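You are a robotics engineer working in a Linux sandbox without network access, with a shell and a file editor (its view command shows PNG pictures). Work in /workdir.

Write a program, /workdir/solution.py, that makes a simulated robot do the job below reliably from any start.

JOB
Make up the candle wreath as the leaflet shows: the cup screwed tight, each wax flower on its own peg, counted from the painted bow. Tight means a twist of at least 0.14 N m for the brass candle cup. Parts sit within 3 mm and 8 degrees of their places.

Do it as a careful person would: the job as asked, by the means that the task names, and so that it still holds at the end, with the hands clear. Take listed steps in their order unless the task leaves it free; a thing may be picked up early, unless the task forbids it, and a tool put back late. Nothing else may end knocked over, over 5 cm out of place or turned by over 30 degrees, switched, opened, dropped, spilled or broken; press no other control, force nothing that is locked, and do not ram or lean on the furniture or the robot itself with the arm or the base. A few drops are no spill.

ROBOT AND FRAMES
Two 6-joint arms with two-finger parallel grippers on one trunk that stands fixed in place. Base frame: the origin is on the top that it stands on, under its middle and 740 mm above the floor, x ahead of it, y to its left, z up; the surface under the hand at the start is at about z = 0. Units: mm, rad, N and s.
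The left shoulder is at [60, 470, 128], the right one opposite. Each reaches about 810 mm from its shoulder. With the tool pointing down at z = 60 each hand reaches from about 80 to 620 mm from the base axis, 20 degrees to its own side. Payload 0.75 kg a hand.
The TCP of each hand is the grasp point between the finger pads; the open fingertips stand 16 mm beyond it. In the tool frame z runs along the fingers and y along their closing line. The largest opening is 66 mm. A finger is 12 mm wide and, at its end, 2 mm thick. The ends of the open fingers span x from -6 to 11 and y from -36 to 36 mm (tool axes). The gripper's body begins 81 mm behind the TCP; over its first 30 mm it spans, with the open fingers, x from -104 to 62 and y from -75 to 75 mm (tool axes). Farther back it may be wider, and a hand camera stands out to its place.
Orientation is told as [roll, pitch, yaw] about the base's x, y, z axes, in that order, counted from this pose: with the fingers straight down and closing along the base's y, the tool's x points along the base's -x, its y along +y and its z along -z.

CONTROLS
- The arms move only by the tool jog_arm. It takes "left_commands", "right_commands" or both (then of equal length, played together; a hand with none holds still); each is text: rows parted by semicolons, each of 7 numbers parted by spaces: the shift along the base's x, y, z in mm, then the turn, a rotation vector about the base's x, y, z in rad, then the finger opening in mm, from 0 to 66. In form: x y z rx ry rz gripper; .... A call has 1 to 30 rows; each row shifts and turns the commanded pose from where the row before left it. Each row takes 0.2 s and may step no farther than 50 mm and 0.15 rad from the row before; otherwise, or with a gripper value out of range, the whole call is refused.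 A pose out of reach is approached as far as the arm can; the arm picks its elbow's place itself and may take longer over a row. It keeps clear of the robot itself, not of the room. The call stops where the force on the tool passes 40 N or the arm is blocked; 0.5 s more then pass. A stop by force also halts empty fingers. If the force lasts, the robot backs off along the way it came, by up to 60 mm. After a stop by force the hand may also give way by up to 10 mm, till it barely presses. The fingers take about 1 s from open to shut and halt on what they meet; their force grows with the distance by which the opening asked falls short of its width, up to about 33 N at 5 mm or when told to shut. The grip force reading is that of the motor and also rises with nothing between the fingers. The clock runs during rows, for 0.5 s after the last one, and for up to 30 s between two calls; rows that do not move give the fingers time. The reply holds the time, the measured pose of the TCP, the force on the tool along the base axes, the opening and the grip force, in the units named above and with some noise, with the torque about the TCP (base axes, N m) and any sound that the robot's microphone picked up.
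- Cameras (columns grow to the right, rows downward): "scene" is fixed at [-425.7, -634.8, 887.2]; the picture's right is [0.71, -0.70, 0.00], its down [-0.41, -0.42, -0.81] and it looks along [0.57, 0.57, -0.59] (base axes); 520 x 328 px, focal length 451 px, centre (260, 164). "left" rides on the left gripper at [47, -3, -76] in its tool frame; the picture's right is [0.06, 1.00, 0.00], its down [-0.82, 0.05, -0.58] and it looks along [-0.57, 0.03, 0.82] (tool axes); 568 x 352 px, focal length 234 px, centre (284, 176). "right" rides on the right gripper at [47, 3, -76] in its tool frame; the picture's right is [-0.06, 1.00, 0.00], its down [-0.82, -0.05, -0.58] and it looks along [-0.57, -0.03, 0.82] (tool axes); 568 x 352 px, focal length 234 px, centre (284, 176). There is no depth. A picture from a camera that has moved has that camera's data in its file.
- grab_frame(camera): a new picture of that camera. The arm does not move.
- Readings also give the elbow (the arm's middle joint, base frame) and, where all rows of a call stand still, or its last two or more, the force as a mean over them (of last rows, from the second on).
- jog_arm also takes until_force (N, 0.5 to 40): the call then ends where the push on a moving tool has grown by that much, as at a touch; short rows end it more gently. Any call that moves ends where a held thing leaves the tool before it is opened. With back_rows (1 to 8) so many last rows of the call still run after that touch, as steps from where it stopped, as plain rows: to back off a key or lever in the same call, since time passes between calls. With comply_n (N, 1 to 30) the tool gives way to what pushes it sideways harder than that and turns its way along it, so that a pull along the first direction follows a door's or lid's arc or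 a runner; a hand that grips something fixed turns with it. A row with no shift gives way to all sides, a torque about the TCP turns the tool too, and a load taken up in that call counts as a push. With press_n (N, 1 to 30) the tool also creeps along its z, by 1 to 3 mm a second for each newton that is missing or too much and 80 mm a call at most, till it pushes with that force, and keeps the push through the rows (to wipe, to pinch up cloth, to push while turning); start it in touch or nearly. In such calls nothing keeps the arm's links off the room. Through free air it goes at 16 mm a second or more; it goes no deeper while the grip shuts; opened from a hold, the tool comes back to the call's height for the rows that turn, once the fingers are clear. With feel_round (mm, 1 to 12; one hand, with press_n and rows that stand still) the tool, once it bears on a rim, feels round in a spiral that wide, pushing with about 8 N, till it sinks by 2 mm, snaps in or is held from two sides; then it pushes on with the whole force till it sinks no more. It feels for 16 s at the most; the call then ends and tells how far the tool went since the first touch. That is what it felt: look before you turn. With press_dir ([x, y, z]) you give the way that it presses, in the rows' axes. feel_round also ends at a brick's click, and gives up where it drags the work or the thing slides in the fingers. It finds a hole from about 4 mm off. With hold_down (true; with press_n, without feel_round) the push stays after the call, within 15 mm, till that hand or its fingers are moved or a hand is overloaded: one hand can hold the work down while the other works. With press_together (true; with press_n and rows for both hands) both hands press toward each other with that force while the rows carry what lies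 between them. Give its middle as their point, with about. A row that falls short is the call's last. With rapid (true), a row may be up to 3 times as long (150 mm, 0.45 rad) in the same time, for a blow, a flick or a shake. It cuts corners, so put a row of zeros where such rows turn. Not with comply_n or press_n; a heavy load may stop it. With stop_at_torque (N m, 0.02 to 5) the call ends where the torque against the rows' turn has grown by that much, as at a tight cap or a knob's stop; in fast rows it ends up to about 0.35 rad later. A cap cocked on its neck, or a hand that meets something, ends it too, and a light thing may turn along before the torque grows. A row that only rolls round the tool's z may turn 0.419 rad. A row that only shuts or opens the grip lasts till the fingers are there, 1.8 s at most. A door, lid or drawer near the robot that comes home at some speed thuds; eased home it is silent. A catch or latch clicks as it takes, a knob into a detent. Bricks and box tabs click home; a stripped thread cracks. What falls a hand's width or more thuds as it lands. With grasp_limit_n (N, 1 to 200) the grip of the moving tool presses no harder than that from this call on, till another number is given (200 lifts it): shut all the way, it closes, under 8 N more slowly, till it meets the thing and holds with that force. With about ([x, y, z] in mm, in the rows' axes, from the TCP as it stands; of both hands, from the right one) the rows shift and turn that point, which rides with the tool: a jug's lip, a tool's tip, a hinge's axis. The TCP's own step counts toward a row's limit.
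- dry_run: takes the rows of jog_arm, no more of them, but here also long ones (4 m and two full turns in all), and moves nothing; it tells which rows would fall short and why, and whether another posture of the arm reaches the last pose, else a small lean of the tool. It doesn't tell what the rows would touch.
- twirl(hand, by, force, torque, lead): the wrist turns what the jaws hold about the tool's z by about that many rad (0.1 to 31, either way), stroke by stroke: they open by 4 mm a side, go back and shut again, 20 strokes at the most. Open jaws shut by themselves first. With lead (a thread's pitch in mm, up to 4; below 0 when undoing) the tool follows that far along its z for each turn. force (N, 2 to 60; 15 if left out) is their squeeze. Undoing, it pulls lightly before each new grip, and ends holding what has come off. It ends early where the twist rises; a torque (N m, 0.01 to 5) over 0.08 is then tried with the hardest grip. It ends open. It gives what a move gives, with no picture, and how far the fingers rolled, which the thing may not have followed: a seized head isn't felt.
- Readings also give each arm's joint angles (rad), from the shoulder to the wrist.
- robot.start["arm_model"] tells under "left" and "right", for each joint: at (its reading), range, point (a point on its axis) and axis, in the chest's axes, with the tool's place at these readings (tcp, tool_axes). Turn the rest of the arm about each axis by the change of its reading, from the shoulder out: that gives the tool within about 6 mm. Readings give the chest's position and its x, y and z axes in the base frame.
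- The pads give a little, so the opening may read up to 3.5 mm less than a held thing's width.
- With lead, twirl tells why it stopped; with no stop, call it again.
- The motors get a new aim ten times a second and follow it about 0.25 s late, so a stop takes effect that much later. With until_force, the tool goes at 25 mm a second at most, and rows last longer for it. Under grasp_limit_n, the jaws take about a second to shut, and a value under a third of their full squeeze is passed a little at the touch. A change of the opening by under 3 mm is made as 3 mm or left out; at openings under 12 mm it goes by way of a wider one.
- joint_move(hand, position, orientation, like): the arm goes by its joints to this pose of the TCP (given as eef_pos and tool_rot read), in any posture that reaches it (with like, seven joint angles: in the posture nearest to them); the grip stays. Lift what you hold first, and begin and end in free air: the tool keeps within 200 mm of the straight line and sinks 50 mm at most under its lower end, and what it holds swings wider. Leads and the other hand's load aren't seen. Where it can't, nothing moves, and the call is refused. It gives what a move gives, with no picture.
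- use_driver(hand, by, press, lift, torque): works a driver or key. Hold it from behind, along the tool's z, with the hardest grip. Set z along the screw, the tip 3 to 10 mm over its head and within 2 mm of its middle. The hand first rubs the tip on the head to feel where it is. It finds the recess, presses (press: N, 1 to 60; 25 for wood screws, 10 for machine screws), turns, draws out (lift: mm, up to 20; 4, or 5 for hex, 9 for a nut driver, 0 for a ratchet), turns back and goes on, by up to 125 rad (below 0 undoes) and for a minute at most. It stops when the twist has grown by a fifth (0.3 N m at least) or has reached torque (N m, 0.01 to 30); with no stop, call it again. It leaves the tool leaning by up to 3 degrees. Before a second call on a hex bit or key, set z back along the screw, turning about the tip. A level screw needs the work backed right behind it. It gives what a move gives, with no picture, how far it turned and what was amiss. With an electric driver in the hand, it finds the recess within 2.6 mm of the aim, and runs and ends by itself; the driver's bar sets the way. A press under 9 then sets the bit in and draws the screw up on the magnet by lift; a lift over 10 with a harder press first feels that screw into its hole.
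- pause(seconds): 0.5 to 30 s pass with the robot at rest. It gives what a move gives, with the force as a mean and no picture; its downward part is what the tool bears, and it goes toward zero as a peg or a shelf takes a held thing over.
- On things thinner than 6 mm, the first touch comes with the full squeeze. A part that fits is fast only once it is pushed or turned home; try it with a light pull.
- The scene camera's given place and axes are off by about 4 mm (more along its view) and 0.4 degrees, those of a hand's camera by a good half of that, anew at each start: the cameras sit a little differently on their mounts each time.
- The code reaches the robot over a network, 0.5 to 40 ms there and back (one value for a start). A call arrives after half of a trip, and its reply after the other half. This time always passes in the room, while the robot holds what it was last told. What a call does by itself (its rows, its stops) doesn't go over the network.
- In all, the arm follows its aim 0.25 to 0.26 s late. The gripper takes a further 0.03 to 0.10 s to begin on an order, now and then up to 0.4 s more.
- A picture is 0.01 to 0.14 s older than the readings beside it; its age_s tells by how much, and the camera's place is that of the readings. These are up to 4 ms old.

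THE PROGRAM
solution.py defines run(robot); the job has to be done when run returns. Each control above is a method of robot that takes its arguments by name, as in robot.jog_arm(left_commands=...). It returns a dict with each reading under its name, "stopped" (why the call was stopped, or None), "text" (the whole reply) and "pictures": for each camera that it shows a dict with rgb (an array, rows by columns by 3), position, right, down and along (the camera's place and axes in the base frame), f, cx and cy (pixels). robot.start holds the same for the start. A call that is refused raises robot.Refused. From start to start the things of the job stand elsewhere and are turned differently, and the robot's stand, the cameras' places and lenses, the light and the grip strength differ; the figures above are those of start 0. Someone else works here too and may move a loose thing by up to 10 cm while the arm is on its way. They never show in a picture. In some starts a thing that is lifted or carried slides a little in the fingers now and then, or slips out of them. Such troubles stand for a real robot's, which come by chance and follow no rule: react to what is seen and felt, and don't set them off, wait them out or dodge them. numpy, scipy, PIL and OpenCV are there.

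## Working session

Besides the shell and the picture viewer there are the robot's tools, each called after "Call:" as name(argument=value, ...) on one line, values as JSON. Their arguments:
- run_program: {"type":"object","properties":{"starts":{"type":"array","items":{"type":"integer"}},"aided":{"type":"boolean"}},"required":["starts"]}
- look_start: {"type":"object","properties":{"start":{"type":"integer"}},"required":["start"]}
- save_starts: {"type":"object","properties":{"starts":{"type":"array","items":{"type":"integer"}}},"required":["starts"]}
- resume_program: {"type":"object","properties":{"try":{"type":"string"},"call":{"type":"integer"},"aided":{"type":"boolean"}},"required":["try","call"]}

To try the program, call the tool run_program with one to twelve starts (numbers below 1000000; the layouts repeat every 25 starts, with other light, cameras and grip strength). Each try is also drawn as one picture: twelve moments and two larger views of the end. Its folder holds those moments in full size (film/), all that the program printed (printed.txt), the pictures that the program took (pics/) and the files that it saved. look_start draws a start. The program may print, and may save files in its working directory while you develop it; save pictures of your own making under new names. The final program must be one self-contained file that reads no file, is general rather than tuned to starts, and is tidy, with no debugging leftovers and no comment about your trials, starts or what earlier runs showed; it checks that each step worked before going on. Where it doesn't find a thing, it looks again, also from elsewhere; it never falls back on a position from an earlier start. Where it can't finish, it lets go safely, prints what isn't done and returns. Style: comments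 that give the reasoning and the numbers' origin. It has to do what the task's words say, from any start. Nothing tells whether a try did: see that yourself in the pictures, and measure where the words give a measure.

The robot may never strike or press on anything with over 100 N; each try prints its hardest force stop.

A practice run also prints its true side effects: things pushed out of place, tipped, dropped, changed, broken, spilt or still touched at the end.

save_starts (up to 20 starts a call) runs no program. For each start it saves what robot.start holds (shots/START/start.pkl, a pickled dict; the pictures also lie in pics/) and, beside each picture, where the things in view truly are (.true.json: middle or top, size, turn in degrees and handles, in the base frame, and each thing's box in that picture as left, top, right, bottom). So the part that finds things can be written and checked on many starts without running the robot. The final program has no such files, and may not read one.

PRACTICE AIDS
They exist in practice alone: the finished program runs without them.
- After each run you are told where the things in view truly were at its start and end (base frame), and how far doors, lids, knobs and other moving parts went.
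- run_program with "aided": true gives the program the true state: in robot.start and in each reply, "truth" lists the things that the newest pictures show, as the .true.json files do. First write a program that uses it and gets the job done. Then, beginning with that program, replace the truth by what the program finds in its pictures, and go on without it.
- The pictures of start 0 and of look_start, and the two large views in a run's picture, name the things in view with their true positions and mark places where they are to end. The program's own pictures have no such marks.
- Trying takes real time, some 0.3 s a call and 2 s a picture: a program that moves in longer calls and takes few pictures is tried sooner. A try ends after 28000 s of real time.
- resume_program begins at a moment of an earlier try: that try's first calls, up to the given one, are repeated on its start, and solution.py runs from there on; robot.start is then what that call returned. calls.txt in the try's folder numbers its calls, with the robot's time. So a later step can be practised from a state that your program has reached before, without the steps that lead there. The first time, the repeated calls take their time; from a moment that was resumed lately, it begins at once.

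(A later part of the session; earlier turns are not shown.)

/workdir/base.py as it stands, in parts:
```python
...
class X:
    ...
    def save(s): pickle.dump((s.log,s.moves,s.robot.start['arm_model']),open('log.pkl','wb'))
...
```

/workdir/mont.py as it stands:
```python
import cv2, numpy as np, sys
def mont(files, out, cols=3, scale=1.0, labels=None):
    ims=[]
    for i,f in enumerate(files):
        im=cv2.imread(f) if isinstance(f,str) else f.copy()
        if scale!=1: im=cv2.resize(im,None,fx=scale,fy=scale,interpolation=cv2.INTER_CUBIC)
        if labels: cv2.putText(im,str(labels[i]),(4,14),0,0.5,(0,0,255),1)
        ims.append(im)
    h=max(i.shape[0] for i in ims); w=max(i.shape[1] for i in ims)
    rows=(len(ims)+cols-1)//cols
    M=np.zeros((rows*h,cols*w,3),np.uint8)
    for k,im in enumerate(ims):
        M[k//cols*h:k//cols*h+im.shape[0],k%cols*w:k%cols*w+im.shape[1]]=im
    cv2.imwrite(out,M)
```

```bash
cd /workdir; cat > lib0.py <<'E'
import pickle, numpy as np, cv2
from scipy.spatial.transform import Rotation as Rot
from scipy.optimize import least_squares
from mont import mont
np.set_printoptions(precision=2,suppress=True,linewidth=170)
R0=np.diag([-1.,1,-1])
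def rmat(rpy): return Rot.from_euler('xyz',rpy).as_matrix()@R0
def rv(v): return Rot.from_rotvec(v).as_matrix()
def lg(R): return Rot.from_matrix(R).as_rotvec()
def cam(p):
    R=np.stack([p['right'],p['down'],p['along']],1); u,s,v=np.linalg.svd(R); return u@v,np.array(p['position'])
def proj(R,t,p,X):
    d=(X-t)@R; return np.stack([p['cx']+p['f']*d[...,0]/d[...,2],p['cy']+p['f']*d[...,1]/d[...,2]],-1)-.5
def fk(am,q):
    R=np.eye(3);t=np.zeros(3)
    for j in range(7):
        a=np.array(am['axis'][j]);
        if not a.any(): continue
        Rj=rv(a/np.linalg.norm(a)*(q[j]-am['at'][j]));pj=np.array(am['point'][j])
        t=t+R@(pj-Rj@pj);R=R@Rj
    return R@np.array(am['tool_axes']).T,t+R@np.array(am['tcp'])+[0,0,128]
E
cat > ba2.py <<'E'
from lib0 import *
import sys
ang0=np.radians(180+np.arange(-4,5)*35.5)
P=np.stack([78*np.cos(ang0),78*np.sin(ang0),np.full(9,4.5)],1)
ims=[]
u,w=np.meshgrid(np.arange(-115,115,.5),np.arange(115,-115,-.5)); Xg=np.stack([u,w,0*u],-1)
for run in sys.argv[1:]:
  L,M,am=pickle.load(open(f'runs/{run}/log.pkl','rb')); out=[]; orth=[]
  for i,l in enumerate(L):
    if l['tag']!='board': continue
    p=l['pic'];R,t=cam(p)
    b=[x for x in l['truth'] if 'board' in x['name']]
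    if not b: continue
    b=b[0]
    Rb=rv([0,0,np.radians(b['yaw']-90)]); tb=np.array([*b['centre'][:2],18.])
    Rc=Rb.T@R; tc=Rb.T@(t-tb)
    im=p['rgb'].astype(float); sat=1-im.min(2)/(im.max(2)+1); best=None
    for th in (.2,.26,.32):
      m=((sat<th)&(im.max(2)>110)).astype(np.uint8)
      n,lab,st,ce=cv2.connectedComponentsWithStats(m)
      q=proj(Rc,tc,p,P); dep=((P-tc)@Rc)[:,2]
      o=[]
      for k in range(9):
        ex=(8*234/dep[k])**2
        c=[j for j in range(1,n) if .65*ex<st[j,4]<1.7*ex and np.linalg.norm(ce[j]-q[k])<22*234/dep[k]]
        if c: o.append((k,ce[min(c,key=lambda j:np.linalg.norm(ce[j]-q[k]))]))
      if len(o)<5: continue
      ks=[k for k,c in o]; cs=np.array([c for k,c in o])
      s=least_squares(lambda d:(proj(rv(d[:3])@Rc,tc+d[3:],p,P[ks])-cs).ravel(),np.zeros(6),loss='cauchy',f_scale=.5)
      sc=(np.abs(s.fun).reshape(-1,2).max(1)<.6).sum()
      if best is None or sc>best[0]: best=(sc,s.x)
    if best is None or best[0]<5: print(i,'fail'); continue
    d=best[1]; Rc=rv(d[:3])@Rc; tc=tc+d[3:]
    out.append((i,Rc,tc))
    print(run,l['hand'],i,best[0],np.degrees(Rb@d[:3]),Rb@d[3:],np.array(l['read'][l['hand']+'_joint angles']))
    q=proj(Rc,tc,p,Xg).astype(np.float32); o=cv2.remap(p['rgb'][...,::-1].copy(),q[...,0],q[...,1],cv2.INTER_CUBIC).astype(float)
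    o[o.max(2)<75]=np.nan; orth.append(o)
  im=np.nan_to_num(np.nanmedian(orth,0)).astype(np.uint8); cv2.circle(im,(230,230),208,(255,0,0),1); ims.append(im)
  pickle.dump(out,open(f'runs/{run}/ba.pkl','wb')) if False else pickle.dump(out,open(f'v/ba_{run}.pkl','wb'))
mont(ims,'v/a.png',3,1.3)
E
python3 ba2.py 005_start1 005_start7 005_start18 2>/dev/null | cut -c4- | awk 'NR%2==0'
```

```text
_start1 left 2 7 [-1.65 -0.94  1.02] [-7.98 -3.02 -5.59] [ 1.27  0.41  0.    1.41 -0.12  1.34  1.68]
_start1 left 4 6 [-0.76 -0.48  1.8 ] [-4.34 -4.06 -2.87] [1.07 0.3  0.   1.53 0.09 1.29 1.84]
_start1 left 6 9 [-2.11 -0.84  0.7 ] [-6.97 -3.73 -4.78] [ 1.25  0.12  0.    1.72 -0.18  1.16  0.99]
_start1 left 8 6 [-2.13 -1.69  1.22] [-6.53 -3.92 -3.94] [ 1.02 -0.11  0.    2.12  0.17  0.78 -0.36]
_start1 left 10 8 [-2.07 -0.73  0.9 ] [-8.44 -1.38 -3.51] [ 1.27  0.37  0.    1.44 -0.11  1.36  1.87]
_start1 left 12 8 [-2.26 -0.55  0.25] [-8.32 -1.78 -4.32] [ 1.38  0.47  0.    1.28 -0.36  1.47  1.82]
_start1 left 14 7 [-1.69 -1.49  1.14] [-8.74 -1.85 -5.23] [1.13 0.45 0.   1.22 0.03 1.47 1.63]
_start1 left 16 6 [-1.37 -1.07  1.47] [-8.03 -2.33 -3.34] [1.09 0.3  0.   1.43 0.13 1.38 1.88]
_start1 right 18 6 [1.21 0.19 1.31] [ 0.11 -3.87 -0.14] [ 1.15  0.68  0.    0.93  0.04  1.45 -0.2 ]
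_start1 right 20 7 [ 0.67 -0.14  1.28] [-5.05 -0.89  1.6 ] [ 1.28  0.65  0.    0.95 -0.12  1.55  1.53]
_start1 right 22 7 [0.45 0.08 0.99] [-2.67 -2.54  1.9 ] [ 1.25  0.41  0.    1.43 -0.06  1.12  0.31]
_start1 right 24 9 [ 0.19 -0.29  0.86] [-1.62 -2.14  1.79] [ 1.16  0.35  0.    1.45  0.07  1.07 -0.2 ]
_start1 right 26 8 [ 0.53 -0.42  0.86] [-0.5  -3.52  1.03] [ 1.03  0.22  0.    1.67  0.24  0.98 -0.67]
_start1 right 28 7 [0.1  0.1  0.94] [-3.55  0.7   3.14] [1.18 0.74 0.   0.77 0.03 1.68 0.65]
_start1 right 30 8 [ 0.33 -0.02  1.06] [-5.06 -0.89  0.86] [ 1.29  0.47  0.    1.22 -0.13  1.38  1.  ]
_start1 right 32 7 [ 0.92 -0.17  1.27] [-5.54 -1.33  0.59] [ 1.28  0.73  0.    0.84 -0.13  1.55  1.4 ]
_start7 left 2 6 [ 0.11 -3.36 -0.49] [-2.97 -7.64 -8.87] [1.03 0.77 0.   0.76 0.14 1.61 1.62]
_start7 left 4 7 [-0.1  -3.03 -1.07] [-2.51 -7.17 -7.14] [ 1.17  0.53  0.    1.08 -0.12  1.43  0.66]
_start7 left 6 6 [ 0.9  -3.71 -1.37] [-4.62 -7.07 -6.15] [ 1.02  0.27  0.    1.6   0.13  0.98 -0.52]
_start7 left 8 8 [ 0.31 -3.68 -0.77] [ -3.45  -9.77 -10.08] [ 1.22  0.75  0.    0.81 -0.15  1.63  1.63]
_start7 left 10 8 [ 0.01 -3.37 -0.92] [-3.51 -9.96 -7.31] [ 1.36  0.9   0.    0.55 -0.46  1.76  1.55]
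_start7 left 12 7 [-0.05 -3.18 -0.05] [-3.35 -8.2  -8.37] [ 1.15  1.    0.    0.23 -0.07  1.91  1.4 ]
_start7 left 14 6 [ 0.42 -3.03 -0.53] [-3.84 -8.44 -9.19] [1.11 0.77 0.   0.75 0.04 1.66 0.32]
_start7 left 16 5 [ 0.8  -3.66 -0.89] [-4.28 -8.73 -8.99] [ 1.07  0.61  0.    1.06 -0.01  1.48  0.63]
fail
_start7 right 20 7 [-1.61  2.95 -0.5 ] [ 9.99 -9.27 -0.78] [ 1.35  0.44  0.    1.35 -0.34  1.33  1.46]
_start7 right 22 7 [-1.68  2.78  0.07] [ 9.66 -7.37 -1.94] [ 1.22  0.62  0.    1.03 -0.14  1.53  1.72]
_start7 right 24 7 [-1.15  2.96 -0.24] [ 7.29 -6.16  0.24] [ 1.13  0.32  0.    1.54 -0.04  1.08  0.19]
_start7 right 26 8 [-0.59  2.51  0.33] [ 4.73 -6.29 -0.44] [ 1.04  0.27  0.    1.53  0.12  1.07 -0.33]
_start7 right 28 7 [-0.01  3.05  1.04] [10.26 -9.7   0.89] [1.07 0.67 0.   0.94 0.13 1.57 1.33]
_start7 right 30 8 [0.24 2.51 0.51] [ 4.35 -5.62 -0.96] [ 0.89  0.19  0.    1.71  0.3   1.   -0.83]
_start7 right 32 7 [-0.81  3.01  0.89] [ 6.99 -6.54  0.85] [ 1.14  0.76  0.    0.75  0.01  1.83 -0.02]
_start18 left 2 7 [ 1.7  -1.49 -0.54] [-0.97  5.89 -0.94] [ 1.34  0.36  0.    1.38 -0.31  1.14  0.11]
ail
ail
ail
_start18 left 10 5 [ 2.86 -0.73 -1.41] [ 1.88 -1.1   2.21] [ 1.16  0.73  0.    0.69  0.03  1.63 -0.88]
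fail
fail
_start18 left 16 5 [ 4.1  -0.31 -1.71] [ 4.8  -4.04  4.45] [ 1.18  0.66  0.    0.85  0.08  1.5  -1.14]
_start18 right 18 8 [-1.84  0.84  3.45] [ 9.51 -7.83 -3.9 ] [1.04 0.24 0.   1.64 0.   1.08 0.01]
_start18 right 20 7 [-3.46  2.09  3.14] [  4.78 -12.06  -2.54] [ 1.32  0.51  0.    1.14 -0.24  1.6   1.95]
_start18 right 22 6 [-1.67  1.38  3.68] [  6.51 -15.15  -4.61] [ 1.14  0.41  0.    1.38 -0.13  1.32  1.28]
_start18 right 24 8 [-1.26  1.76  3.25] [ 9.5  -7.37 -3.08] [ 0.97  0.34  0.    1.47  0.01  1.35 -0.27]
_start18 right 26 7 [-0.5   1.48  4.16] [  5.15 -12.23  -2.82] [1.01 0.61 0.   1.03 0.23 1.65 1.05]
_start18 right 28 6 [-0.86  2.82  3.16] [10.44 -7.91 -3.74] [ 1.09  0.69  0.    0.82 -0.13  1.81 -0.69]
_start18 right 30 8 [-1.95  1.65  3.46] [  5.86 -11.62  -2.31] [ 1.14  0.4   0.    1.3  -0.02  1.48  1.43]
fail
```

View /workdir/v/a.png

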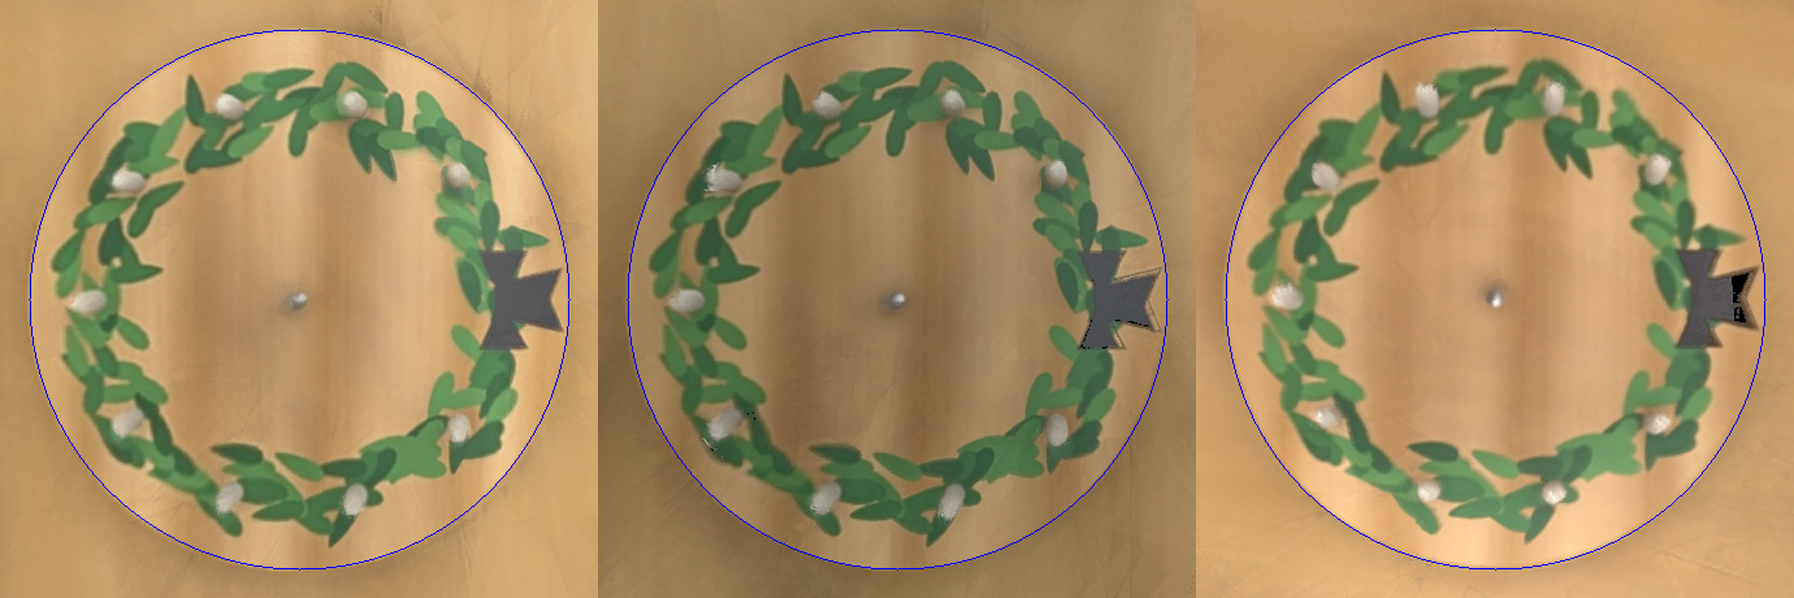

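```bash
cd /workdir; cat > dense.py <<'E'
from lib0 import *
import sys
from scipy import ndimage as ndi
ang0=np.radians(180+np.arange(-4,5)*35.5)
P=np.stack([78*np.cos(ang0),78*np.sin(ang0),np.full(9,4.5)],1)
u,w=np.meshgrid(np.arange(-104,104.1,.5),np.arange(-104,104.1,.5)); Xg=np.stack([u,w,0*u],-1)
rr=np.hypot(u,w); band=(rr>50)&(rr<101)
def feat(p):
    im=p['rgb'].astype(np.float32); g=(im[...,1]-im[...,0])/(im[...,1]+im[...,0]+10)
    b=cv2.GaussianBlur(im,(0,0),1); dark=((b.max(2)<85)&(b[...,1]-b[...,0]<8)).astype(np.uint8)
    dark=cv2.morphologyEx(dark,cv2.MORPH_OPEN,np.ones((5,5)))
    return g,cv2.dilate(dark,np.ones((9,9)))==0
def okmask(p,R,t,ok):
    m=ok.astype(np.uint8).copy()
    a=np.linspace(0,6.28,16)
    for k in range(9):
        X=np.concatenate([np.stack([P[k,0]+5.5*np.cos(a),P[k,1]+5.5*np.sin(a),0*a+z],1) for z in(0,10)])
        if (((X-t)@R)[:,2]>10).all(): cv2.fillConvexPoly(m,cv2.convexHull(np.round(proj(R,t,p,X)).astype(np.int32)),0)
    m[:3]=0;m[-3:]=0;m[:,:3]=0;m[:,-3:]=0
    return m
def samp(im,q): return ndi.map_coordinates(im,[q[...,1],q[...,0]],order=1)
def align(p,R,t,T):
    g,ok=feat(p)
    for sig in (3,1.5,.8):
        Tb=cv2.GaussianBlur(T,(0,0),sig*2); m=okmask(p,R,t,ok)
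        dep=np.linalg.norm(t); gb=cv2.GaussianBlur(g,(0,0),sig*234/dep*.8)
        sel=band[::2,::2]; X=Xg[::2,::2][sel]; tv=Tb[::2,::2][sel]
        k=samp(m.astype(float),proj(R,t,p,X))>.99; X=X[k];tv=tv[k]
        if len(X)<500: return None
        def f(d): return samp(gb,proj(rv(d[:3]/100)@R,t+d[3:6],p,X))-(tv*(1+d[6])+d[7])
        s=least_squares(f,np.zeros(8),loss='soft_l1',f_scale=.03,diff_step=None,jac=lambda d:np.stack([(f(d+e*.05)-f(d-e*.05))/.1 for e in np.eye(8)],1),max_nfev=12)
        R=rv(s.x[:3]/100)@R;t=t+s.x[3:6]
    return R,t,np.std(s.fun)/np.std(tv),len(X)
def build(L,poses):
    o=[]
    for i,R,t in poses:
        p=L[i]['pic'];g,ok=feat(p);q=proj(R,t,p,Xg);v=samp(g,q);v[samp(okmask(p,R,t,ok).astype(float),q)<.99]=np.nan;o.append(v)
    return np.nan_to_num(np.nanmedian(o,0)).astype(np.float32)
if __name__=='__main__':
  T=None
  for run in sys.argv[1:]:
    L,M,am=pickle.load(open(f'runs/{run}/log.pkl','rb')); ps=pickle.load(open(f'v/ba_{run}.pkl','rb'))
    if T is None:
        T=build(L,ps); ps2=[(i,*align(L[i]['pic'],R,t,T)[:2]) for i,R,t in ps]; T=build(L,ps2); np.save('v/T.npy',T)
    out=[];D={i:(R,t) for i,R,t in ps};last={}
    for i,l in enumerate(L):
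        b=[x for x in l['truth'] if 'board' in x['name']]
        if l['tag']!='board' or not b: continue
        b=b[0];Rb=rv([0,0,np.radians(b['yaw']-90)]); tb=np.array([*b['centre'][:2],18.]); R,t=cam(l['pic']); Rc=Rb.T@R; tc=Rb.T@(t-tb)
        if i in D: R1,t1=D[i]
        elif l['hand'] in last: R1=last[l['hand']][0]@Rc;t1=tc+last[l['hand']][1]
        else: continue
        a=align(l['pic'],R1,t1,T)
        if a is None or a[2]>.4: print(run,i,'bad',a and a[2:]); continue
        last[l['hand']]=(a[0]@Rc.T,a[1]-tc)
        out.append((i,Rb@a[0],Rb@a[1]+tb))
    pickle.dump(out,open(f'v/dn_{run}.pkl','wb'))
E
time python3 dense.py 005_start1 005_start7 005_start18 2>/dev/null
cat > fit.py <<'E'
from lib0 import *
import sys
J6=[0,1,3,4,5,6]
for run in sys.argv[1:]:
    L,M,am=pickle.load(open(f'runs/{run}/log.pkl','rb')); ps=pickle.load(open(f'v/dn_{run}.pkl','rb'))
    for h in('left','right'):
        D=[]
        for i,R,t in ps:
            l=L[i]
            if l['hand']!=h: continue
            q=np.array(l['read'][h+'_joint angles']); Rr,tr=cam(l['pic']); Rt=rmat(l['read'][h+'_tool_rot']); pt=np.array(l['read'][h+'_eef_pos'])
            qp=np.array(L[i-1]['read'][h+'_joint angles'])
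            Rf,tf=fk(am[h],q)
            D.append((q,qp,R,t,Rr,tr,Rf,tf))
        def res(x,mode):
            r=[]
            for q,qp,R,t,Rr,tr,Rf,tf in D:
                dq=np.zeros(7);dq[J6]=x[:6]/100
                if mode: dq[J6]+=x[12:18]/100*np.sign(q-qp)[J6]
                R2,t2=fk(am[h],q+dq); dR=R2@Rf.T
                Rm=dR@Rr@rv(x[9:12]/100); tm=t2+dR@(tr-tf+Rf@x[6:9])
                r+=[*(np.degrees(lg(Rm@R.T))*2),*(tm-t)]
            return np.r_[r,x[6:9]/4,x[9:12]/.6,x[12:]*.1,x[:6]*.05]
        for mode in (0,1):
            s=least_squares(res,np.zeros(18),args=(mode,),loss='soft_l1'); e=s.fun[:6*len(D)].reshape(-1,6)
            print(run,h,len(D),'dq',np.degrees(s.x[:6]/100),'mount',s.x[6:9],'bl',np.degrees(s.x[12:]/100) if mode else '','rms',np.sqrt((e**2).mean(0))/[2,2,2,1,1,1])
E
python3 fit.py 005_start1 005_start7 005_start18
```

```text
005_start1 left 16 dq [ 1.09 -0.57  1.54  0.01 -2.9   2.3 ] mount [-1.31  2.29  0.83] bl  rms [0.13 0.17 0.17 0.48 0.95 1.35]
005_start1 left 16 dq [ 1.07 -0.61  1.49  0.03 -2.78  2.32] mount [-1.4   2.19  1.37] bl [ 0.03  0.02 -0.06 -0.07 -0.02 -0.09] rms [0.18 0.17 0.15 0.45 0.77 1.25]
005_start1 right 16 dq [ 0.1  -0.15  0.28  0.35 -0.58 -0.99] mount [ 3.05 -0.04 -1.83] bl  rms [0.07 0.09 0.08 0.28 0.34 0.24]
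005_start1 right 16 dq [ 0.1  -0.13  0.3   0.33 -0.6  -0.98] mount [ 2.99  0.03 -2.12] bl [-0.01 -0.03 -0.04 -0.08 -0.01 -0.06] rms [0.07 0.08 0.06 0.25 0.29 0.21]
005_start7 left 16 dq [ 1.29  0.93 -0.58 -3.05 -1.27  0.66] mount [ 0.28 -2.9   0.28] bl  rms [0.13 0.17 0.08 0.64 0.33 0.35]
005_start7 left 16 dq [ 1.29  0.98 -0.62 -3.05 -1.28  0.67] mount [ 0.32 -2.83 -0.03] bl [-0.03  0.03  0.07 -0.02  0.04 -0.02] rms [0.13 0.17 0.08 0.56 0.36 0.34]
005_start7 right 16 dq [-1.81 -0.    0.32  2.52  1.71 -2.55] mount [-2.26  0.8   0.8 ] bl  rms [0.22 0.21 0.14 0.83 0.66 0.22]
005_start7 right 16 dq [-1.82 -0.02  0.31  2.52  1.75 -2.55] mount [-2.31  0.91  1.01] bl [ 0.02 -0.01 -0.01 -0.02 -0.    0.01] rms [0.21 0.22 0.14 0.8  0.68 0.19]
005_start18 left 16 dq [ 0.07  0.14 -0.08 -0.87  1.34 -1.11] mount [ 2.02  0.41 -2.37] bl  rms [0.17 0.11 0.19 0.35 0.57 0.39]
005_start18 left 16 dq [ 0.09  0.16 -0.04 -0.91  1.29 -1.06] mount [ 2.11  0.43 -2.67] bl [-0.02 -0.03 -0.08 -0.06 -0.04 -0.17] rms [0.18 0.1  0.11 0.3  0.51 0.37]
005_start18 right 16 dq [-1.06  0.81 -0.97  0.64  2.93 -4.7 ] mount [-0.56 -2.2   2.38] bl  rms [0.24 0.14 0.18 0.43 0.93 0.49]
005_start18 right 16 dq [-1.06  0.84 -0.94  0.64  2.88 -4.72] mount [-0.53 -2.2   2.02] bl [-0.01 -0.03  0.01  0.02  0.06 -0.14] rms [0.25 0.14 0.13 0.39 0.89 0.39]
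real	1m29.127s
user	2m54.166s
sys	0m0.365s
```

```bash
cd /workdir; cat >> lib0.py <<'E'
J6=[0,1,3,4,5,6]
def jac(am,q):
    R=np.eye(3);t=np.zeros(3);ax=[];pt=[]
    for j in J6:
        a=np.array(am['axis'][j]);a=a/np.linalg.norm(a);pj=np.array(am['point'][j])
        ax.append(R@a);pt.append(t+R@pj)
        Rj=rv(a*(q[j]-am['at'][j])); t=t+R@(pj-Rj@pj);R=R@Rj
    p=t+R@np.array(am['tcp'])
    return np.array([np.r_[np.cross(a,p-c),a] for a,c in zip(ax,pt)]).T
E
cat > fr.py <<'E'
from lib0 import *
L,M,am=pickle.load(open(f'runs/005_start1/log.pkl','rb'))
import matplotlib
E
python3 fr.py 2>&1 | tail -1; cat > fr.py <<'E'
from lib0 import *
import sys
L,M,am=pickle.load(open(f'runs/{sys.argv[1]}/log.pkl','rb'))
H=sys.argv[2]
qp=None
for h,p,R,r in M:
    if h!=H: continue
    q=np.array(r[h+'_joint angles']);J=jac(am[h],q)
    e=np.r_[p-r[h+'_eef_pos'],lg(R@rmat(r[h+'_tool_rot']).T)]
    lag=np.linalg.solve(J,e); tau=J.T@np.r_[np.array(r[h+'_force'])/1000,r[h+'_wrist_torque']]
    Rf,tf=fk(am[h],q)
    if qp is not None: print(np.round(p,0),np.array(r[h+'_eef_pos']),'dq',np.round((q-qp)[J6]*1000).astype(int),'lag',np.round(lag*1000).astype(int),'tau',tau)
    qp=q
E
python3 fr.py 005_start1 left
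```

```text
ModuleNotFoundError: No module named 'matplotlib'
[202.  52. 170.] [195.7  55.4 173. ] dq [ 927  924 -469  -13 -439  922] lag [-13  19 -17   4  -2 -14] tau [-0.25  0.98  2.69 -0.07  1.48  0.  ]
[275.  45. 114.] [273.4  48.7 115.2] dq [-212  335 -320  137  219 -766] lag [  5  19 -30  -9   9   0] tau [-0.    0.95  2.95 -0.28  1.96  0.02]
[219.  33. 110.] [217.7  36.8 103.8] dq [ 227 -191  339 -254 -356 1192] lag [ -3  -3 -17   6   3  -3] tau [ 0.22 -0.07 -2.87 -0.01 -2.03  0.01]
[270.  44. 111.] [267.   47.9 113.5] dq [ -164   124  -236   134   243 -1681] lag [  5  14 -17 -14  -5   2] tau [ 0.07  1.16  3.08 -0.03  1.83  0.01]
[253.  73. 122.] [252.8  75.2 119.1] dq [ -33 -235  353   80 -290 1838] lag [ -4  -6   1  14 -11 -12] tau [-0.37  0.22 -2.4   0.03 -1.71  0.02]
[222. 112. 127.] [220.1 114.3 126.5] dq [  169  -294   406  -324  -324 -1032] lag [  4   3  -1 -16  -9   8] tau [ 0.18 -0.02 -2.47 -0.09 -1.43  0.04]
[222.  85. 138.] [220.1  88.8 141.7] dq [   9  114 -214   47  195  180] lag [  2  22 -18  -7   5  10] tau [-0.56  0.56  2.41 -0.07  1.25  0.  ]
[266. 151. 138.] [267.4 151.6 140.4] dq [ -375  -169   239   447  -176 -1756] lag [ 15 -11  22 -17 -37  18] tau [-0.1   0.01 -2.3   0.14 -1.64 -0.03]
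[232. 140. 119.] [231.3 143.2 120.8] dq [ 143  -67  155  -91 -204  410] lag [ 20  -1  13 -37 -39  40] tau [-0.36  0.14 -2.42  0.05 -1.37  0.02]
[271.  54. 156.] [268.9  58.5 156.7] dq [  77  520 -878 -166  768    7] lag [ 11   7  -8 -24 -12   5] tau [ 0.44  0.83  2.5   0.21  1.47 -0.01]
[216.  45. 113.] [215.8  46.8 117.1] dq [ 169  -40  203 -120 -194 2226] lag [-4 12 -5 12 -3 -3] tau [-0.42 -0.44 -0.59 -0.14 -0.41  0.02]
[259.  28. 137.] [259.8  32.4 138.8] dq [-211   91 -208  322  120 -454] lag [  1  17 -20   9   7  -4] tau [ 0.91  0.56  2.53  0.03  1.68 -0.  ]
[217.  17. 127.] [215.7  20.3 129. ] dq [ 328   10   45 -567   -7  400] lag [ -4  16 -20   8   5   0] tau [-0.27  0.07  1.24  0.17  0.97  0.  ]
[275.  87. 122.] [274.9  92.2 124.3] dq [ -326  -139   194   348   -76 -2545] lag [ 13   3   1 -18 -25  20] tau [-0.31  0.62  2.37 -0.18  1.31  0.02]
[257.  23. 140.] [258.2  28.8 142.1] dq [  76  124 -255   43   75 2356] lag [  4  17 -20   9   0   6] tau [-0.31  0.96  3.02 -0.19  1.96  0.01]
[265.  46. 139.] [266.3  50.6 142. ] dq [ -76   40  -56  100  151 -913] lag [ 10  20 -23  -8   8   9] tau [ 0.08 -0.21  0.75 -0.08  0.68 -0.  ]
[242.  57. 154.] [244.2  59.6 150.4] dq [  36 -190  266   -7 -242 1166] lag [ 1 -7  0 13 -7  3] tau [ 0.26 -0.25 -3.    0.34 -2.   -0.  ]
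[250.  60. 130.] [252.8  63.  137.1] dq [  33   24    3 -124   -9 -749] lag [ 9 18 -4 -2 -2  2] tau [-0.27 -1.2  -0.76 -0.09  0.13 -0.01]
[251.  60. 130.] [252.7  63.3 136.6] dq [ 0  0  0  0  0 -3] lag [ 6 20 -8  1  0  1] tau [ 0.12 -0.82 -0.23  0.18  0.27  0.03]
[252.  60. 130.] [252.7  63.3 136.1] dq [0 2 0 0 0 0] lag [  5  20 -10  -1   1   1] tau [-0.31 -0.21  1.04 -0.09  0.87  0.03]
[253.  60. 130.] [253.   63.2 135.5] dq [ 0  2  0  0  0 -4] lag [  3  20 -12   0   2   1] tau [-0.14  0.09  1.13 -0.01  0.87  0.04]
[254.  60. 130.] [253.9  63.6 135. ] dq [-1  0  0  0  0 -1] lag [  3  21 -15   0   4   1] tau [0.13 0.14 1.59 0.13 0.98 0.02]
[255.  60. 130.] [254.4  63.8 135. ] dq [-2  0  0  0  0  0] lag [  3  23 -17   0   5   1] tau [-0.16  0.04  1.54 -0.02  1.02  0.01]
[256.  60. 130.] [255.3  64.2 135.3] dq [-2  0  0  0  0 -4] lag [  3  24 -19   0   4   1] tau [ 0.13  0.26  1.42  0.1   0.8  -0.01]
[257.  60. 130.] [256.1  64.5 134.2] dq [-1  3 -2  0  0 -1] lag [  3  21 -18  -1   2   1] tau [0.42 0.75 2.35 0.22 1.34 0.01]
[258.  60. 130.] [257.   64.8 134. ] dq [-2  0  0  0  0 -2] lag [  3  22 -20  -1   3   1] tau [0.16 0.6  2.19 0.16 1.31 0.02]
[259.  60. 130.] [257.   64.7 133.6] dq [-2  2  0  0  2  0] lag [  1  23 -23  -1   5  -1] tau [0.09 0.46 2.48 0.11 1.57 0.05]
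[260.  60. 130.] [259.8  63.8 133.6] dq [-3  5 -8  0  2 -5] lag [  4  18 -15  -1   2   2] tau [-0.    0.65  2.63  0.02  1.51  0.01]
[259.  60. 130.] [259.8  63.8 133.4] dq [0 2 0 0 0 0] lag [  6  16 -13  -1   2   4] tau [0.04 0.03 0.1  0.07 0.02 0.02]
[258.  60. 130.] [259.9  63.8 133.3] dq [0 0 0 0 0 0] lag [  8  14 -11  -1   1   6] tau [0.26 0.14 0.59 0.12 0.36 0.01]
[257.  60. 130.] [259.9  63.9 133.3] dq [0 0 0 0 0 0] lag [10 12 -7  0 -2  8] tau [-0.05 -0.33 -1.31  0.04 -0.86  0.02]
[256.  60. 130.] [258.9  63.8 133.2] dq [1 0 0 0 0 3] lag [10 12 -7  0 -2  8] tau [ 0.03 -0.15 -0.85  0.03 -0.63 -0.02]
[255.  60. 130.] [257.9  63.5 133.3] dq [2 0 0 0 0 2] lag [ 9 11 -5  0 -2  7] tau [ 0.09 -0.69 -1.47  0.13 -0.67  0.01]
[254.  60. 130.] [256.8  63.  133.2] dq [ 4 -2  1 -2  0  3] lag [ 9  9 -3  0 -3  7] tau [-0.38 -0.67 -1.76 -0.16 -0.89  0.02]
[253.  60. 130.] [255.7  62.7 133. ] dq [1 0 0 0 0 2] lag [ 8  8 -3  0 -3  6] tau [ 0.6  -0.53 -1.39  0.25 -0.84 -0.04]
[252.  60. 130.] [254.8  63.4 131.9] dq [2 0 4 0 0 2] lag [ 9  8 -5  0 -2  6] tau [-0.13 -0.62 -2.48 -0.02 -1.47 -0.01]
[251.  60. 130.] [253.   63.2 131.1] dq [3 0 3 0 0 3] lag [ 7  6 -5 -1 -3  5] tau [-0.09 -0.67 -2.15 -0.01 -1.15  0.01]
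[250.  60. 130.] [252.9  63.2 131.1] dq [0 0 0 0 0 0] lag [ 9  5 -3 -1 -4  6] tau [ 0.13 -0.87 -1.98  0.1  -0.94  0.04]
[249.  60. 130.] [252.7  63.5 130.4] dq [ 0  0  4  0 -4  0] lag [11  3 -4 -1 -3  8] tau [-0.06 -0.49 -2.32  0.   -1.37  0.01]
[248.  60. 130.] [252.   63.3 130.1] dq [2 0 0 0 0 4] lag [11  2 -3 -1 -3  9] tau [ 0.05  0.1  -1.75  0.04 -1.32 -0.  ]
[248.  60. 128.] [251.5  64.  127.6] dq [ 2  0  9  0 -7  0] lag [11  4 -8 -1  0  8] tau [-0.62 -0.28 -2.33 -0.21 -1.44 -0.01]
[248.  60. 126.] [250.7  64.3 126.2] dq [ 0 -2  5  0 -5  1] lag [ 9  6 -8  0 -3  6] tau [-0.01 -0.21 -2.24  0.04 -1.45  0.02]
[248.  60. 124.] [250.6  63.6 125.5] dq [ 2  0  3  0 -5  0] lag [ 8  7 -6  1 -3  5] tau [ 0.23 -0.7  -2.25  0.09 -1.2  -0.03]
[248.  60. 122.] [249.8  63.9 123.7] dq [ 0  0  7  0 -7  2] lag [ 7  9 -9  1 -3  4] tau [ 0.1  -0.56 -1.94  0.1  -1.02  0.03]
[248.  60. 120.] [249.8  63.8 123.2] dq [ 0  0  2  0 -4  0] lag [ 7 11 -7  0 -5  4] tau [-0.25 -0.7  -2.25 -0.04 -1.19  0.01]
[248.  60. 118.] [250.   63.7 121.7] dq [ 0  0  5  0 -7  0] lag [ 7 13 -7  1 -3  4] tau [-0.04 -0.82 -1.79  0.01 -0.77 -0.04]
[248.  60. 116.] [249.8  64.  119.5] dq [ 0  0  9  0 -9  0] lag [  7  14 -10   1  -2   4] tau [-0.04 -1.05 -1.97  0.   -0.82  0.02]
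[248.  60. 114.] [249.9  63.4 119.1] dq [ 0  0  0  0 -3  0] lag [ 6 16 -7  2 -3  3] tau [ 0.21 -1.02 -1.41  0.13 -0.4   0.  ]
[248.  60. 116.] [249.9  63.5 119. ] dq [0 0 0 0 0 0] lag [  6  14 -12   2   4   3] tau [ 0.1  -1.05 -1.22  0.07 -0.47 -0.04]
[248.  60. 118.] [249.7  64.1 119.1] dq [0 0 0 0 2 0] lag [  7  13 -16   1   6   3] tau [-0.02  0.62  0.58  0.04 -0.04  0.01]
[248.  60. 120.] [249.4  64.7 119.2] dq [0 0 0 0 3 0] lag [  7  11 -20   0   9   3] tau [-0.39  0.22  0.51 -0.11  0.1   0.03]
[248.  60. 122.] [248.7  65.1 120.6] dq [ 1  0 -5  0 11  0] lag [  6  11 -22  -1   7   3] tau [ 0.06  1.2   2.03  0.02  0.78 -0.02]
[248.  60. 124.] [248.7  64.9 121.6] dq [ 0  0 -4  0  5  0] lag [  6   8 -21   0   7   2] tau [-0.22  1.66  2.12 -0.04  0.6   0.03]
[248.  60. 126.] [248.6  65.5 122.7] dq [ 0  0 -3  0  7  0] lag [  6   7 -22   1   6   3] tau [0.18 1.35 1.67 0.12 0.42 0.02]
[248.  60. 128.] [248.6  65.7 123.8] dq [ 0  0 -2  0  5  0] lag [  7   6 -23   0   6   4] tau [-0.51  1.56  1.69 -0.16  0.33  0.01]
[248.  60. 130.] [248.9  65.4 125.5] dq [ 0  0 -7  0  5  0] lag [  7   4 -22   0   7   4] tau [-0.17  1.17  1.31 -0.05  0.24  0.02]
[200. 420. 300.] [202.4 421.5 306.7] dq [-823 -979  412   14  561 -822] lag [ 32 -15  32 -14 -20  27] tau [-0.07  0.57  0.85 -0.1  -0.4   0.05]
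```

```bash
cd /workdir; cat > col.py <<'E'
from lib0 import *
import json,collections
S=collections.defaultdict(list); crops=collections.defaultdict(list)
for i in range(25):
    s=pickle.load(open(f'shots/{i}/start.pkl','rb'))
    for c in('scene','left','right'):
        p=s['pictures'][c]; im=p['rgb'].astype(np.float32)+8
        u=np.log(im[...,0]/im[...,1]);v=np.log(im[...,1]/im[...,2]); l=np.log(im.mean(2))
        w=(u>.05)&(u<.5)&(v>.25)&(v<.9)&(im.max(2)>80); u0,v0,l0=np.median(u[w]),np.median(v[w]),np.median(l[w])
        S['wood',c=='scene'].append((u0,v0,l0))
        for t in json.load(open(f'shots/{i}/pics/000_{c}.true.json'))['things']:
            n=t['name'].split()[-1]
            if 'box' not in t or n not in('rose','succulent','peony','daisy','blossom','candle','ring','cup'): continue
            x0,y0,x1,y1=t['box']; 
            if min(x0,y0)<2 or x1>im.shape[1]-2 or y1>im.shape[0]-2: continue
            cx,cy=(x0+x1)/2,(y0+y1)/2;r=max(x1-x0,y1-y0)*.8
            cr=cv2.getRectSubPix(p['rgb'],(int(2*r),int(2*r)),(cx,cy))[...,::-1]
            crops[n,c=='scene'].append(cv2.resize(cr,(64,64),interpolation=cv2.INTER_CUBIC))
            yy,xx=np.mgrid[:im.shape[0],:im.shape[1]]; e=np.hypot((xx-cx+.5)/(x1-x0)*2,(yy-cy+.5)/(y1-y0)*2)
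            m=(e<.7) if n!='ring' else (e>.68)&(e<.9)
            if m.sum()>10: S[n,c=='scene'].append((np.median(u[m])-u0,np.median(v[m])-v0,np.median(l[m])-l0))
for k in sorted(S): a=np.array(S[k]); print(k,len(a),'u',np.percentile(a[:,0],[5,25,50,75,95]),'v',np.percentile(a[:,1],[5,25,50,75,95]),'l',np.percentile(a[:,2],[5,50,95]))
ims=[]
for n in('daisy','cup','candle','ring','rose','succulent'):
    for sc in(True,False):
        c=crops[n,sc][:24]; ims+=c+[np.zeros((64,64,3),np.uint8)]*(24-len(c))
mont(ims,'v/a.png',24)
E
python3 col.py
```

```text
('blossom', False) 14 u [-0.64 -0.63 -0.62 -0.62 -0.55] v [-0.66 -0.65 -0.65 -0.64 -0.59] l [-0.63 -0.42 -0.27]
('blossom', True) 22 u [-0.64 -0.63 -0.62 -0.6  -0.57] v [-0.65 -0.64 -0.63 -0.62 -0.61] l [-0.5  -0.31 -0.18]
('candle', False) 18 u [-0.19 -0.14 -0.09 -0.06 -0.05] v [-0.25 -0.17 -0.1  -0.06 -0.03] l [-0.35  0.21  0.46]
('candle', True) 24 u [-0.19 -0.15 -0.14 -0.1  -0.07] v [-0.21 -0.18 -0.16 -0.1  -0.06] l [-0.11  0.39  0.49]
('cup', False) 19 u [0.07 0.09 0.1  0.12 0.13] v [0.38 0.4  0.42 0.44 0.47] l [-0.63 -0.49 -0.3 ]
('cup', True) 24 u [-0.21  0.01  0.04  0.1   0.11] v [-0.3   0.05  0.34  0.38  0.43] l [-0.69 -0.14  0.51]
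('daisy', False) 15 u [0.23 0.25 0.26 0.27 0.27] v [0.17 0.22 0.23 0.23 0.24] l [-0.47 -0.26 -0.17]
('daisy', True) 23 u [0.24 0.26 0.28 0.28 0.29] v [0.15 0.23 0.24 0.25 0.27] l [-0.51 -0.31 -0.15]
('peony', False) 33 u [-0.    0.    0.01  0.01  0.02] v [-0.83 -0.82 -0.81 -0.8  -0.75] l [-0.83 -0.6  -0.51]
('peony', True) 44 u [-0.02  0.01  0.02  0.02  0.03] v [-0.83 -0.82 -0.82 -0.81 -0.69] l [-0.84 -0.62 -0.43]
('ring', False) 15 u [-0.18 -0.18 -0.17 -0.13 -0.1 ] v [-0.34 -0.32 -0.32 -0.26 -0.23] l [-0.42  0.37  0.43]
('ring', True) 23 u [-0.17 -0.17 -0.16 -0.15 -0.14] v [-0.33 -0.31 -0.3  -0.3  -0.27] l [-0.12  0.36  0.48]
('rose', False) 31 u [0.69 0.78 0.8  0.82 0.89] v [-0.47 -0.46 -0.45 -0.45 -0.4 ] l [-1.03 -0.79 -0.64]
('rose', True) 45 u [0.74 0.77 0.8  0.82 0.88] v [-0.46 -0.44 -0.44 -0.43 -0.4 ] l [-1.01 -0.82 -0.66]
('succulent', False) 32 u [-0.62 -0.6  -0.6  -0.59 -0.56] v [0.09 0.1  0.12 0.12 0.14] l [-1.11 -0.67 -0.54]
('succulent', True) 72 u [-0.61 -0.6  -0.59 -0.58 -0.56] v [0.1  0.12 0.13 0.14 0.15] l [-0.91 -0.64 -0.49]
('wood', False) 50 u [0.17 0.18 0.2  0.22 0.26] v [0.34 0.36 0.38 0.39 0.44] l [4.87 5.01 5.17]
('wood', True) 25 u [0.16 0.18 0.19 0.21 0.24] v [0.34 0.35 0.36 0.37 0.41] l [4.89 5.01 5.1 ]
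```

View /workdir/v/a.png

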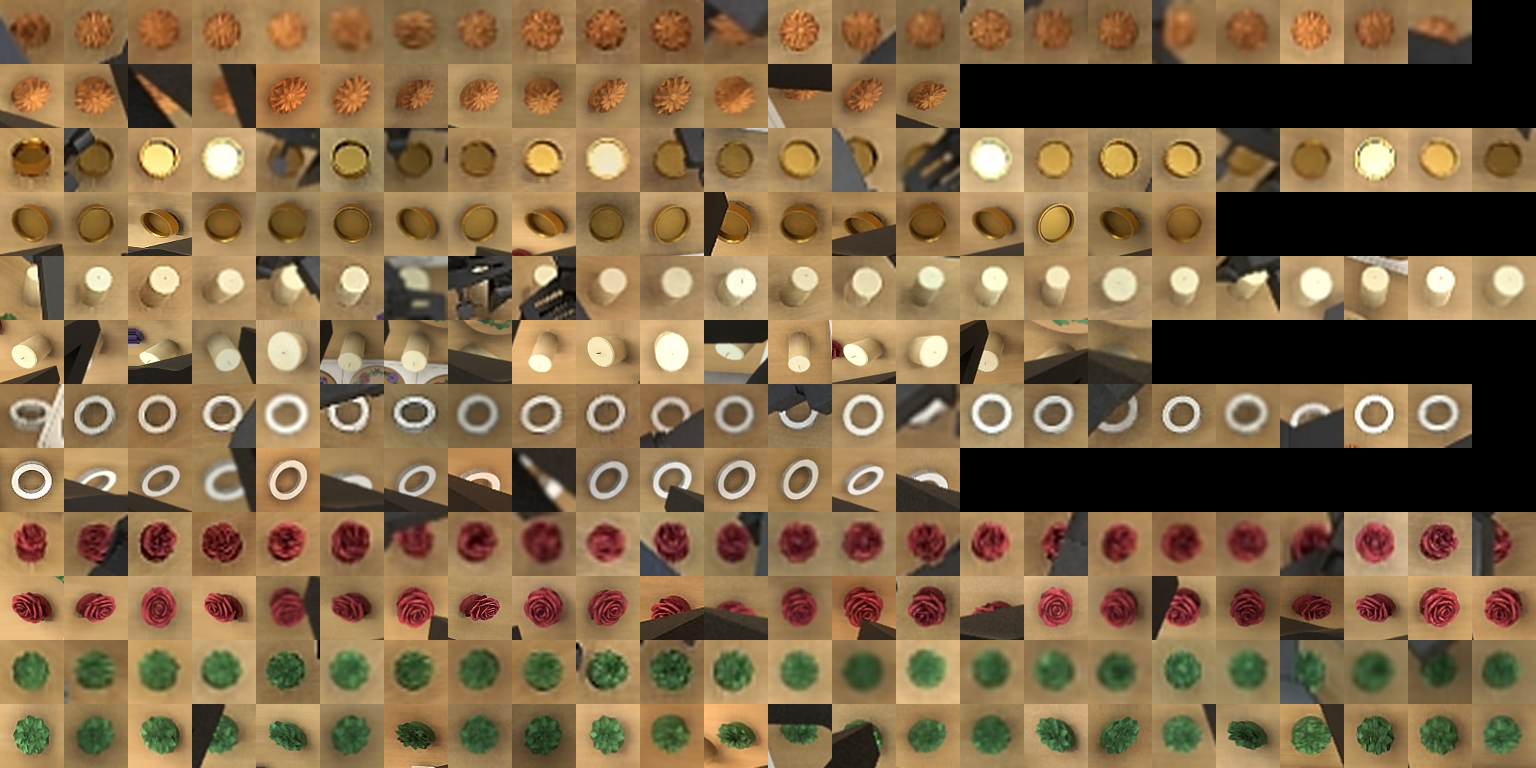

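```bash
mkdir -p /workdir/src; cd /workdir/src; cat > a_geom.py <<'E'
import cv2
import numpy as np
from scipy.spatial.transform import Rotation

HANDS = ("left", "right")
UP = np.array([0.0, 0.0, 1.0])
TOOL_DOWN = np.diag([-1.0, 1.0, -1.0])  # the tool's axes at roll = pitch = yaw = 0


# ------------------------------------------------------------------ geometry

def turn(vector):
    return Rotation.from_rotvec(vector).as_matrix()


def turn_vector(matrix):
    return Rotation.from_matrix(matrix).as_rotvec()


def about(axis, angle):
    """Rotation about the x (0), y (1) or z (2) axis."""
    c, s = np.cos(angle), np.sin(angle)
    i, j = (axis + 1) % 3, (axis + 2) % 3
    m = np.eye(3)
    m[i, i], m[j, j], m[i, j], m[j, i] = c, c, -s, s
    return m


def frame(rotation, position):
    m = np.eye(4)
    m[:3, :3], m[:3, 3] = rotation, position
    return m


def shifted(pose, shift):
    return frame(pose[:3, :3], pose[:3, 3] + shift)


def inverse(pose):
    return frame(pose[:3, :3].T, -pose[:3, :3].T @ pose[:3, 3])


def carry(pose, points):
    return np.asarray(points, float) @ pose[:3, :3].T + pose[:3, 3]


def gap(pose, goal):
    """Shift and rotation vector, in the outer frame's axes, from pose to goal."""
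    return np.r_[goal[:3, 3] - pose[:3, 3], turn_vector(goal[:3, :3] @ pose[:3, :3].T)]


def nudged(pose, step):
    return frame(turn(step[3:]) @ pose[:3, :3], pose[:3, 3] + step[:3])


def tool_pose(position, yaw, lean=0.0):
    """Fingers down, closing line level. The camera looks toward the heading `yaw`;
    a positive lean tips the fingers that way too, so the wrist stays behind."""
    return frame(about(2, yaw) @ about(1, -lean) @ TOOL_DOWN, position)


def yaw_and_lean(pose):
    yaw = np.arctan2(-pose[0, 1], pose[1, 1])
    along = about(2, -yaw) @ pose[:3, 2]
    return yaw, np.arctan2(along[0], -along[2])


def wrap(angle):
    return (angle + np.pi) % (2 * np.pi) - np.pi


def circle(radius, z=0.0, count=24):
    a = np.linspace(0, 2 * np.pi, count, endpoint=False)
    return np.c_[radius * np.cos(a), radius * np.sin(a), np.full(count, z)]


def flat(vector):
    return float(np.hypot(vector[0], vector[1]))


class Linkage:
    """One arm in closed form: waist, shoulder, elbow and a roll-pitch-roll wrist."""

    def __init__(self, start, hand):
        model = start["arm_model"][hand]
        points = np.array(model["point"]) + start["chest position"]
        tcp = np.array(model["tcp"]) + start["chest position"]
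        self.shoulder = points[1]
        self.upper = np.linalg.norm(points[3] - points[1])
        self.fore = np.linalg.norm(points[5] - points[3])
        self.hand = np.linalg.norm(tcp - points[5])
        # Entry 2 of the model is a joint that this arm lacks. The pitch joints' zeros
        # differ from those used here; the roll joints' ranges are symmetric.
        used = [0, 1, 3, 4, 5, 6]
        here = self.joints(frame(np.array(model["tool_axes"]).T, tcp))
        zero = (here - np.array(model["at"])[used]) * [0, 1, 1, 0, 1, 0]
        self.low, self.high = np.array(model["range"])[used].T + zero

    def stretch(self, pose):
        """Distance from the shoulder to the wrist."""
        return np.linalg.norm(pose[:3, 3] - self.hand * pose[:3, 2] - self.shoulder)

    def joints(self, pose):
        x, y, z = pose[:3, 3] - self.hand * pose[:3, 2] - self.shoulder
        waist, out = np.arctan2(y, x), np.hypot(x, y)
        far = min(np.hypot(out, z), self.upper + self.fore - 1e-3)
        at_shoulder = np.arccos(np.clip((far**2 + self.upper**2 - self.fore**2) / (2 * far * self.upper), -1, 1))
        at_elbow = np.arccos(np.clip((self.upper**2 + self.fore**2 - far**2) / (2 * self.upper * self.fore), -1, 1))
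        shoulder, elbow = np.arctan2(out, z) - at_shoulder, np.pi / 2 - at_elbow
        forearm = about(2, waist) @ about(1, shoulder + elbow)
        m = forearm.T @ np.c_[pose[:3, 2], pose[:3, 1], -pose[:3, 0]]
        return np.array([waist, shoulder, elbow, np.arctan2(m[1, 0], -m[2, 0]),
                         np.arccos(np.clip(m[0, 0], -1, 1)), np.arctan2(m[0, 1], m[0, 2])])

    def pose(self, q):
        forearm = about(2, q[0]) @ about(1, q[1] + q[2])
        wrist = self.shoulder + about(2, q[0]) @ about(1, q[1]) @ UP * self.upper + forearm[:, 0] * self.fore
        m = forearm @ about(0, q[3]) @ about(1, q[4]) @ about(0, q[5])
        return frame(np.c_[-m[:, 2], m[:, 1], m[:, 0]], wrist + m[:, 0] * self.hand)
E
cd ..; cat > t1.py <<'E'
exec(open('src/a_geom.py').read())
import pickle
np.set_printoptions(precision=3,suppress=True,linewidth=170)
s=pickle.load(open('shots/1/start.pkl','rb'))
def read(r,h): return frame(Rotation.from_euler('xyz',r[h+'_tool_rot']).as_matrix()@TOOL_DOWN,r[h+'_eef_pos'])
L,M,am=pickle.load(open(f'runs/005_start1/log.pkl','rb'))
for h in HANDS:
    k=Linkage(s,h); print(k.shoulder,k.upper,k.fore,k.hand,k.low,k.high)
    E=[]
    for hh,p,R,r in M:
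        if hh==h:
            T=read(r,h); q=k.joints(T); assert np.abs(gap(k.pose(q),T)).max()<1e-6
            sg=np.array([-1,1,1,1,1,-1] if h=='left' else [1,1,1,1,1,1])
            E.append(q-sg*np.array(r[h+'_joint angles'])[[0,1,3,4,5,6]])
    print(np.mean(E,0),np.std(E,0))
# dead band from the small steps
from scipy.optimize import least_squares
for run in ('005_start1','005_start7','005_start18'):
  L,M,am=pickle.load(open(f'runs/{run}/log.pkl','rb'))
  for h in HANDS:
    k=Linkage(s,h); m=[x for x in M if x[0]==h][-40:-1]
    Q=np.array([k.joints(read(x[3],h)) for x in m]); T0=read(m[0][3],h)
    C=np.array([k.joints(shifted(T0,x[1]-m[0][1])) for x in m])
    lag=(C-Q)[5:]*1000; print(run,h,(np.percentile(lag,90,0)-np.percentile(lag,10,0))/2)
E
python3 t1.py
```

```text
[ 59.9 470.2 127.9] 305.81630106977616 300.1046817362235 199.73449877274575 [-3.054 -1.621 -1.729 -3.054 -1.834 -3.054] [3.054 1.416 1.342 3.054 2.198 3.054]
[-0.     0.196 -1.768 -0.007  0.    -0.001] [0.001 0.001 0.001 0.176 0.001 0.001]
[  59.9 -469.8  127.9] 305.92309491112314 299.9501791964792 199.7185269322803 [-3.054 -1.619 -1.731 -3.054 -1.833 -3.054] [3.054 1.418 1.34  3.054 2.198 3.054]
[-0.     0.195 -1.766 -0.001 -0.001  0.001] [0.001 0.001 0.001 0.001 0.001 0.001]
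005_start1 left [3.271 8.884 8.957 1.03  4.876 3.187]
005_start1 right [2.826 5.813 8.794 1.386 4.874 4.033]
005_start7 left [3.376 4.652 7.935 0.918 4.576 4.025]
005_start7 right [3.399 5.638 9.256 1.007 5.26  3.739]
005_start18 left [2.946 3.723 8.024 1.04  3.933 3.151]
005_start18 right [3.208 5.644 9.978 0.748 5.349 3.172]
```

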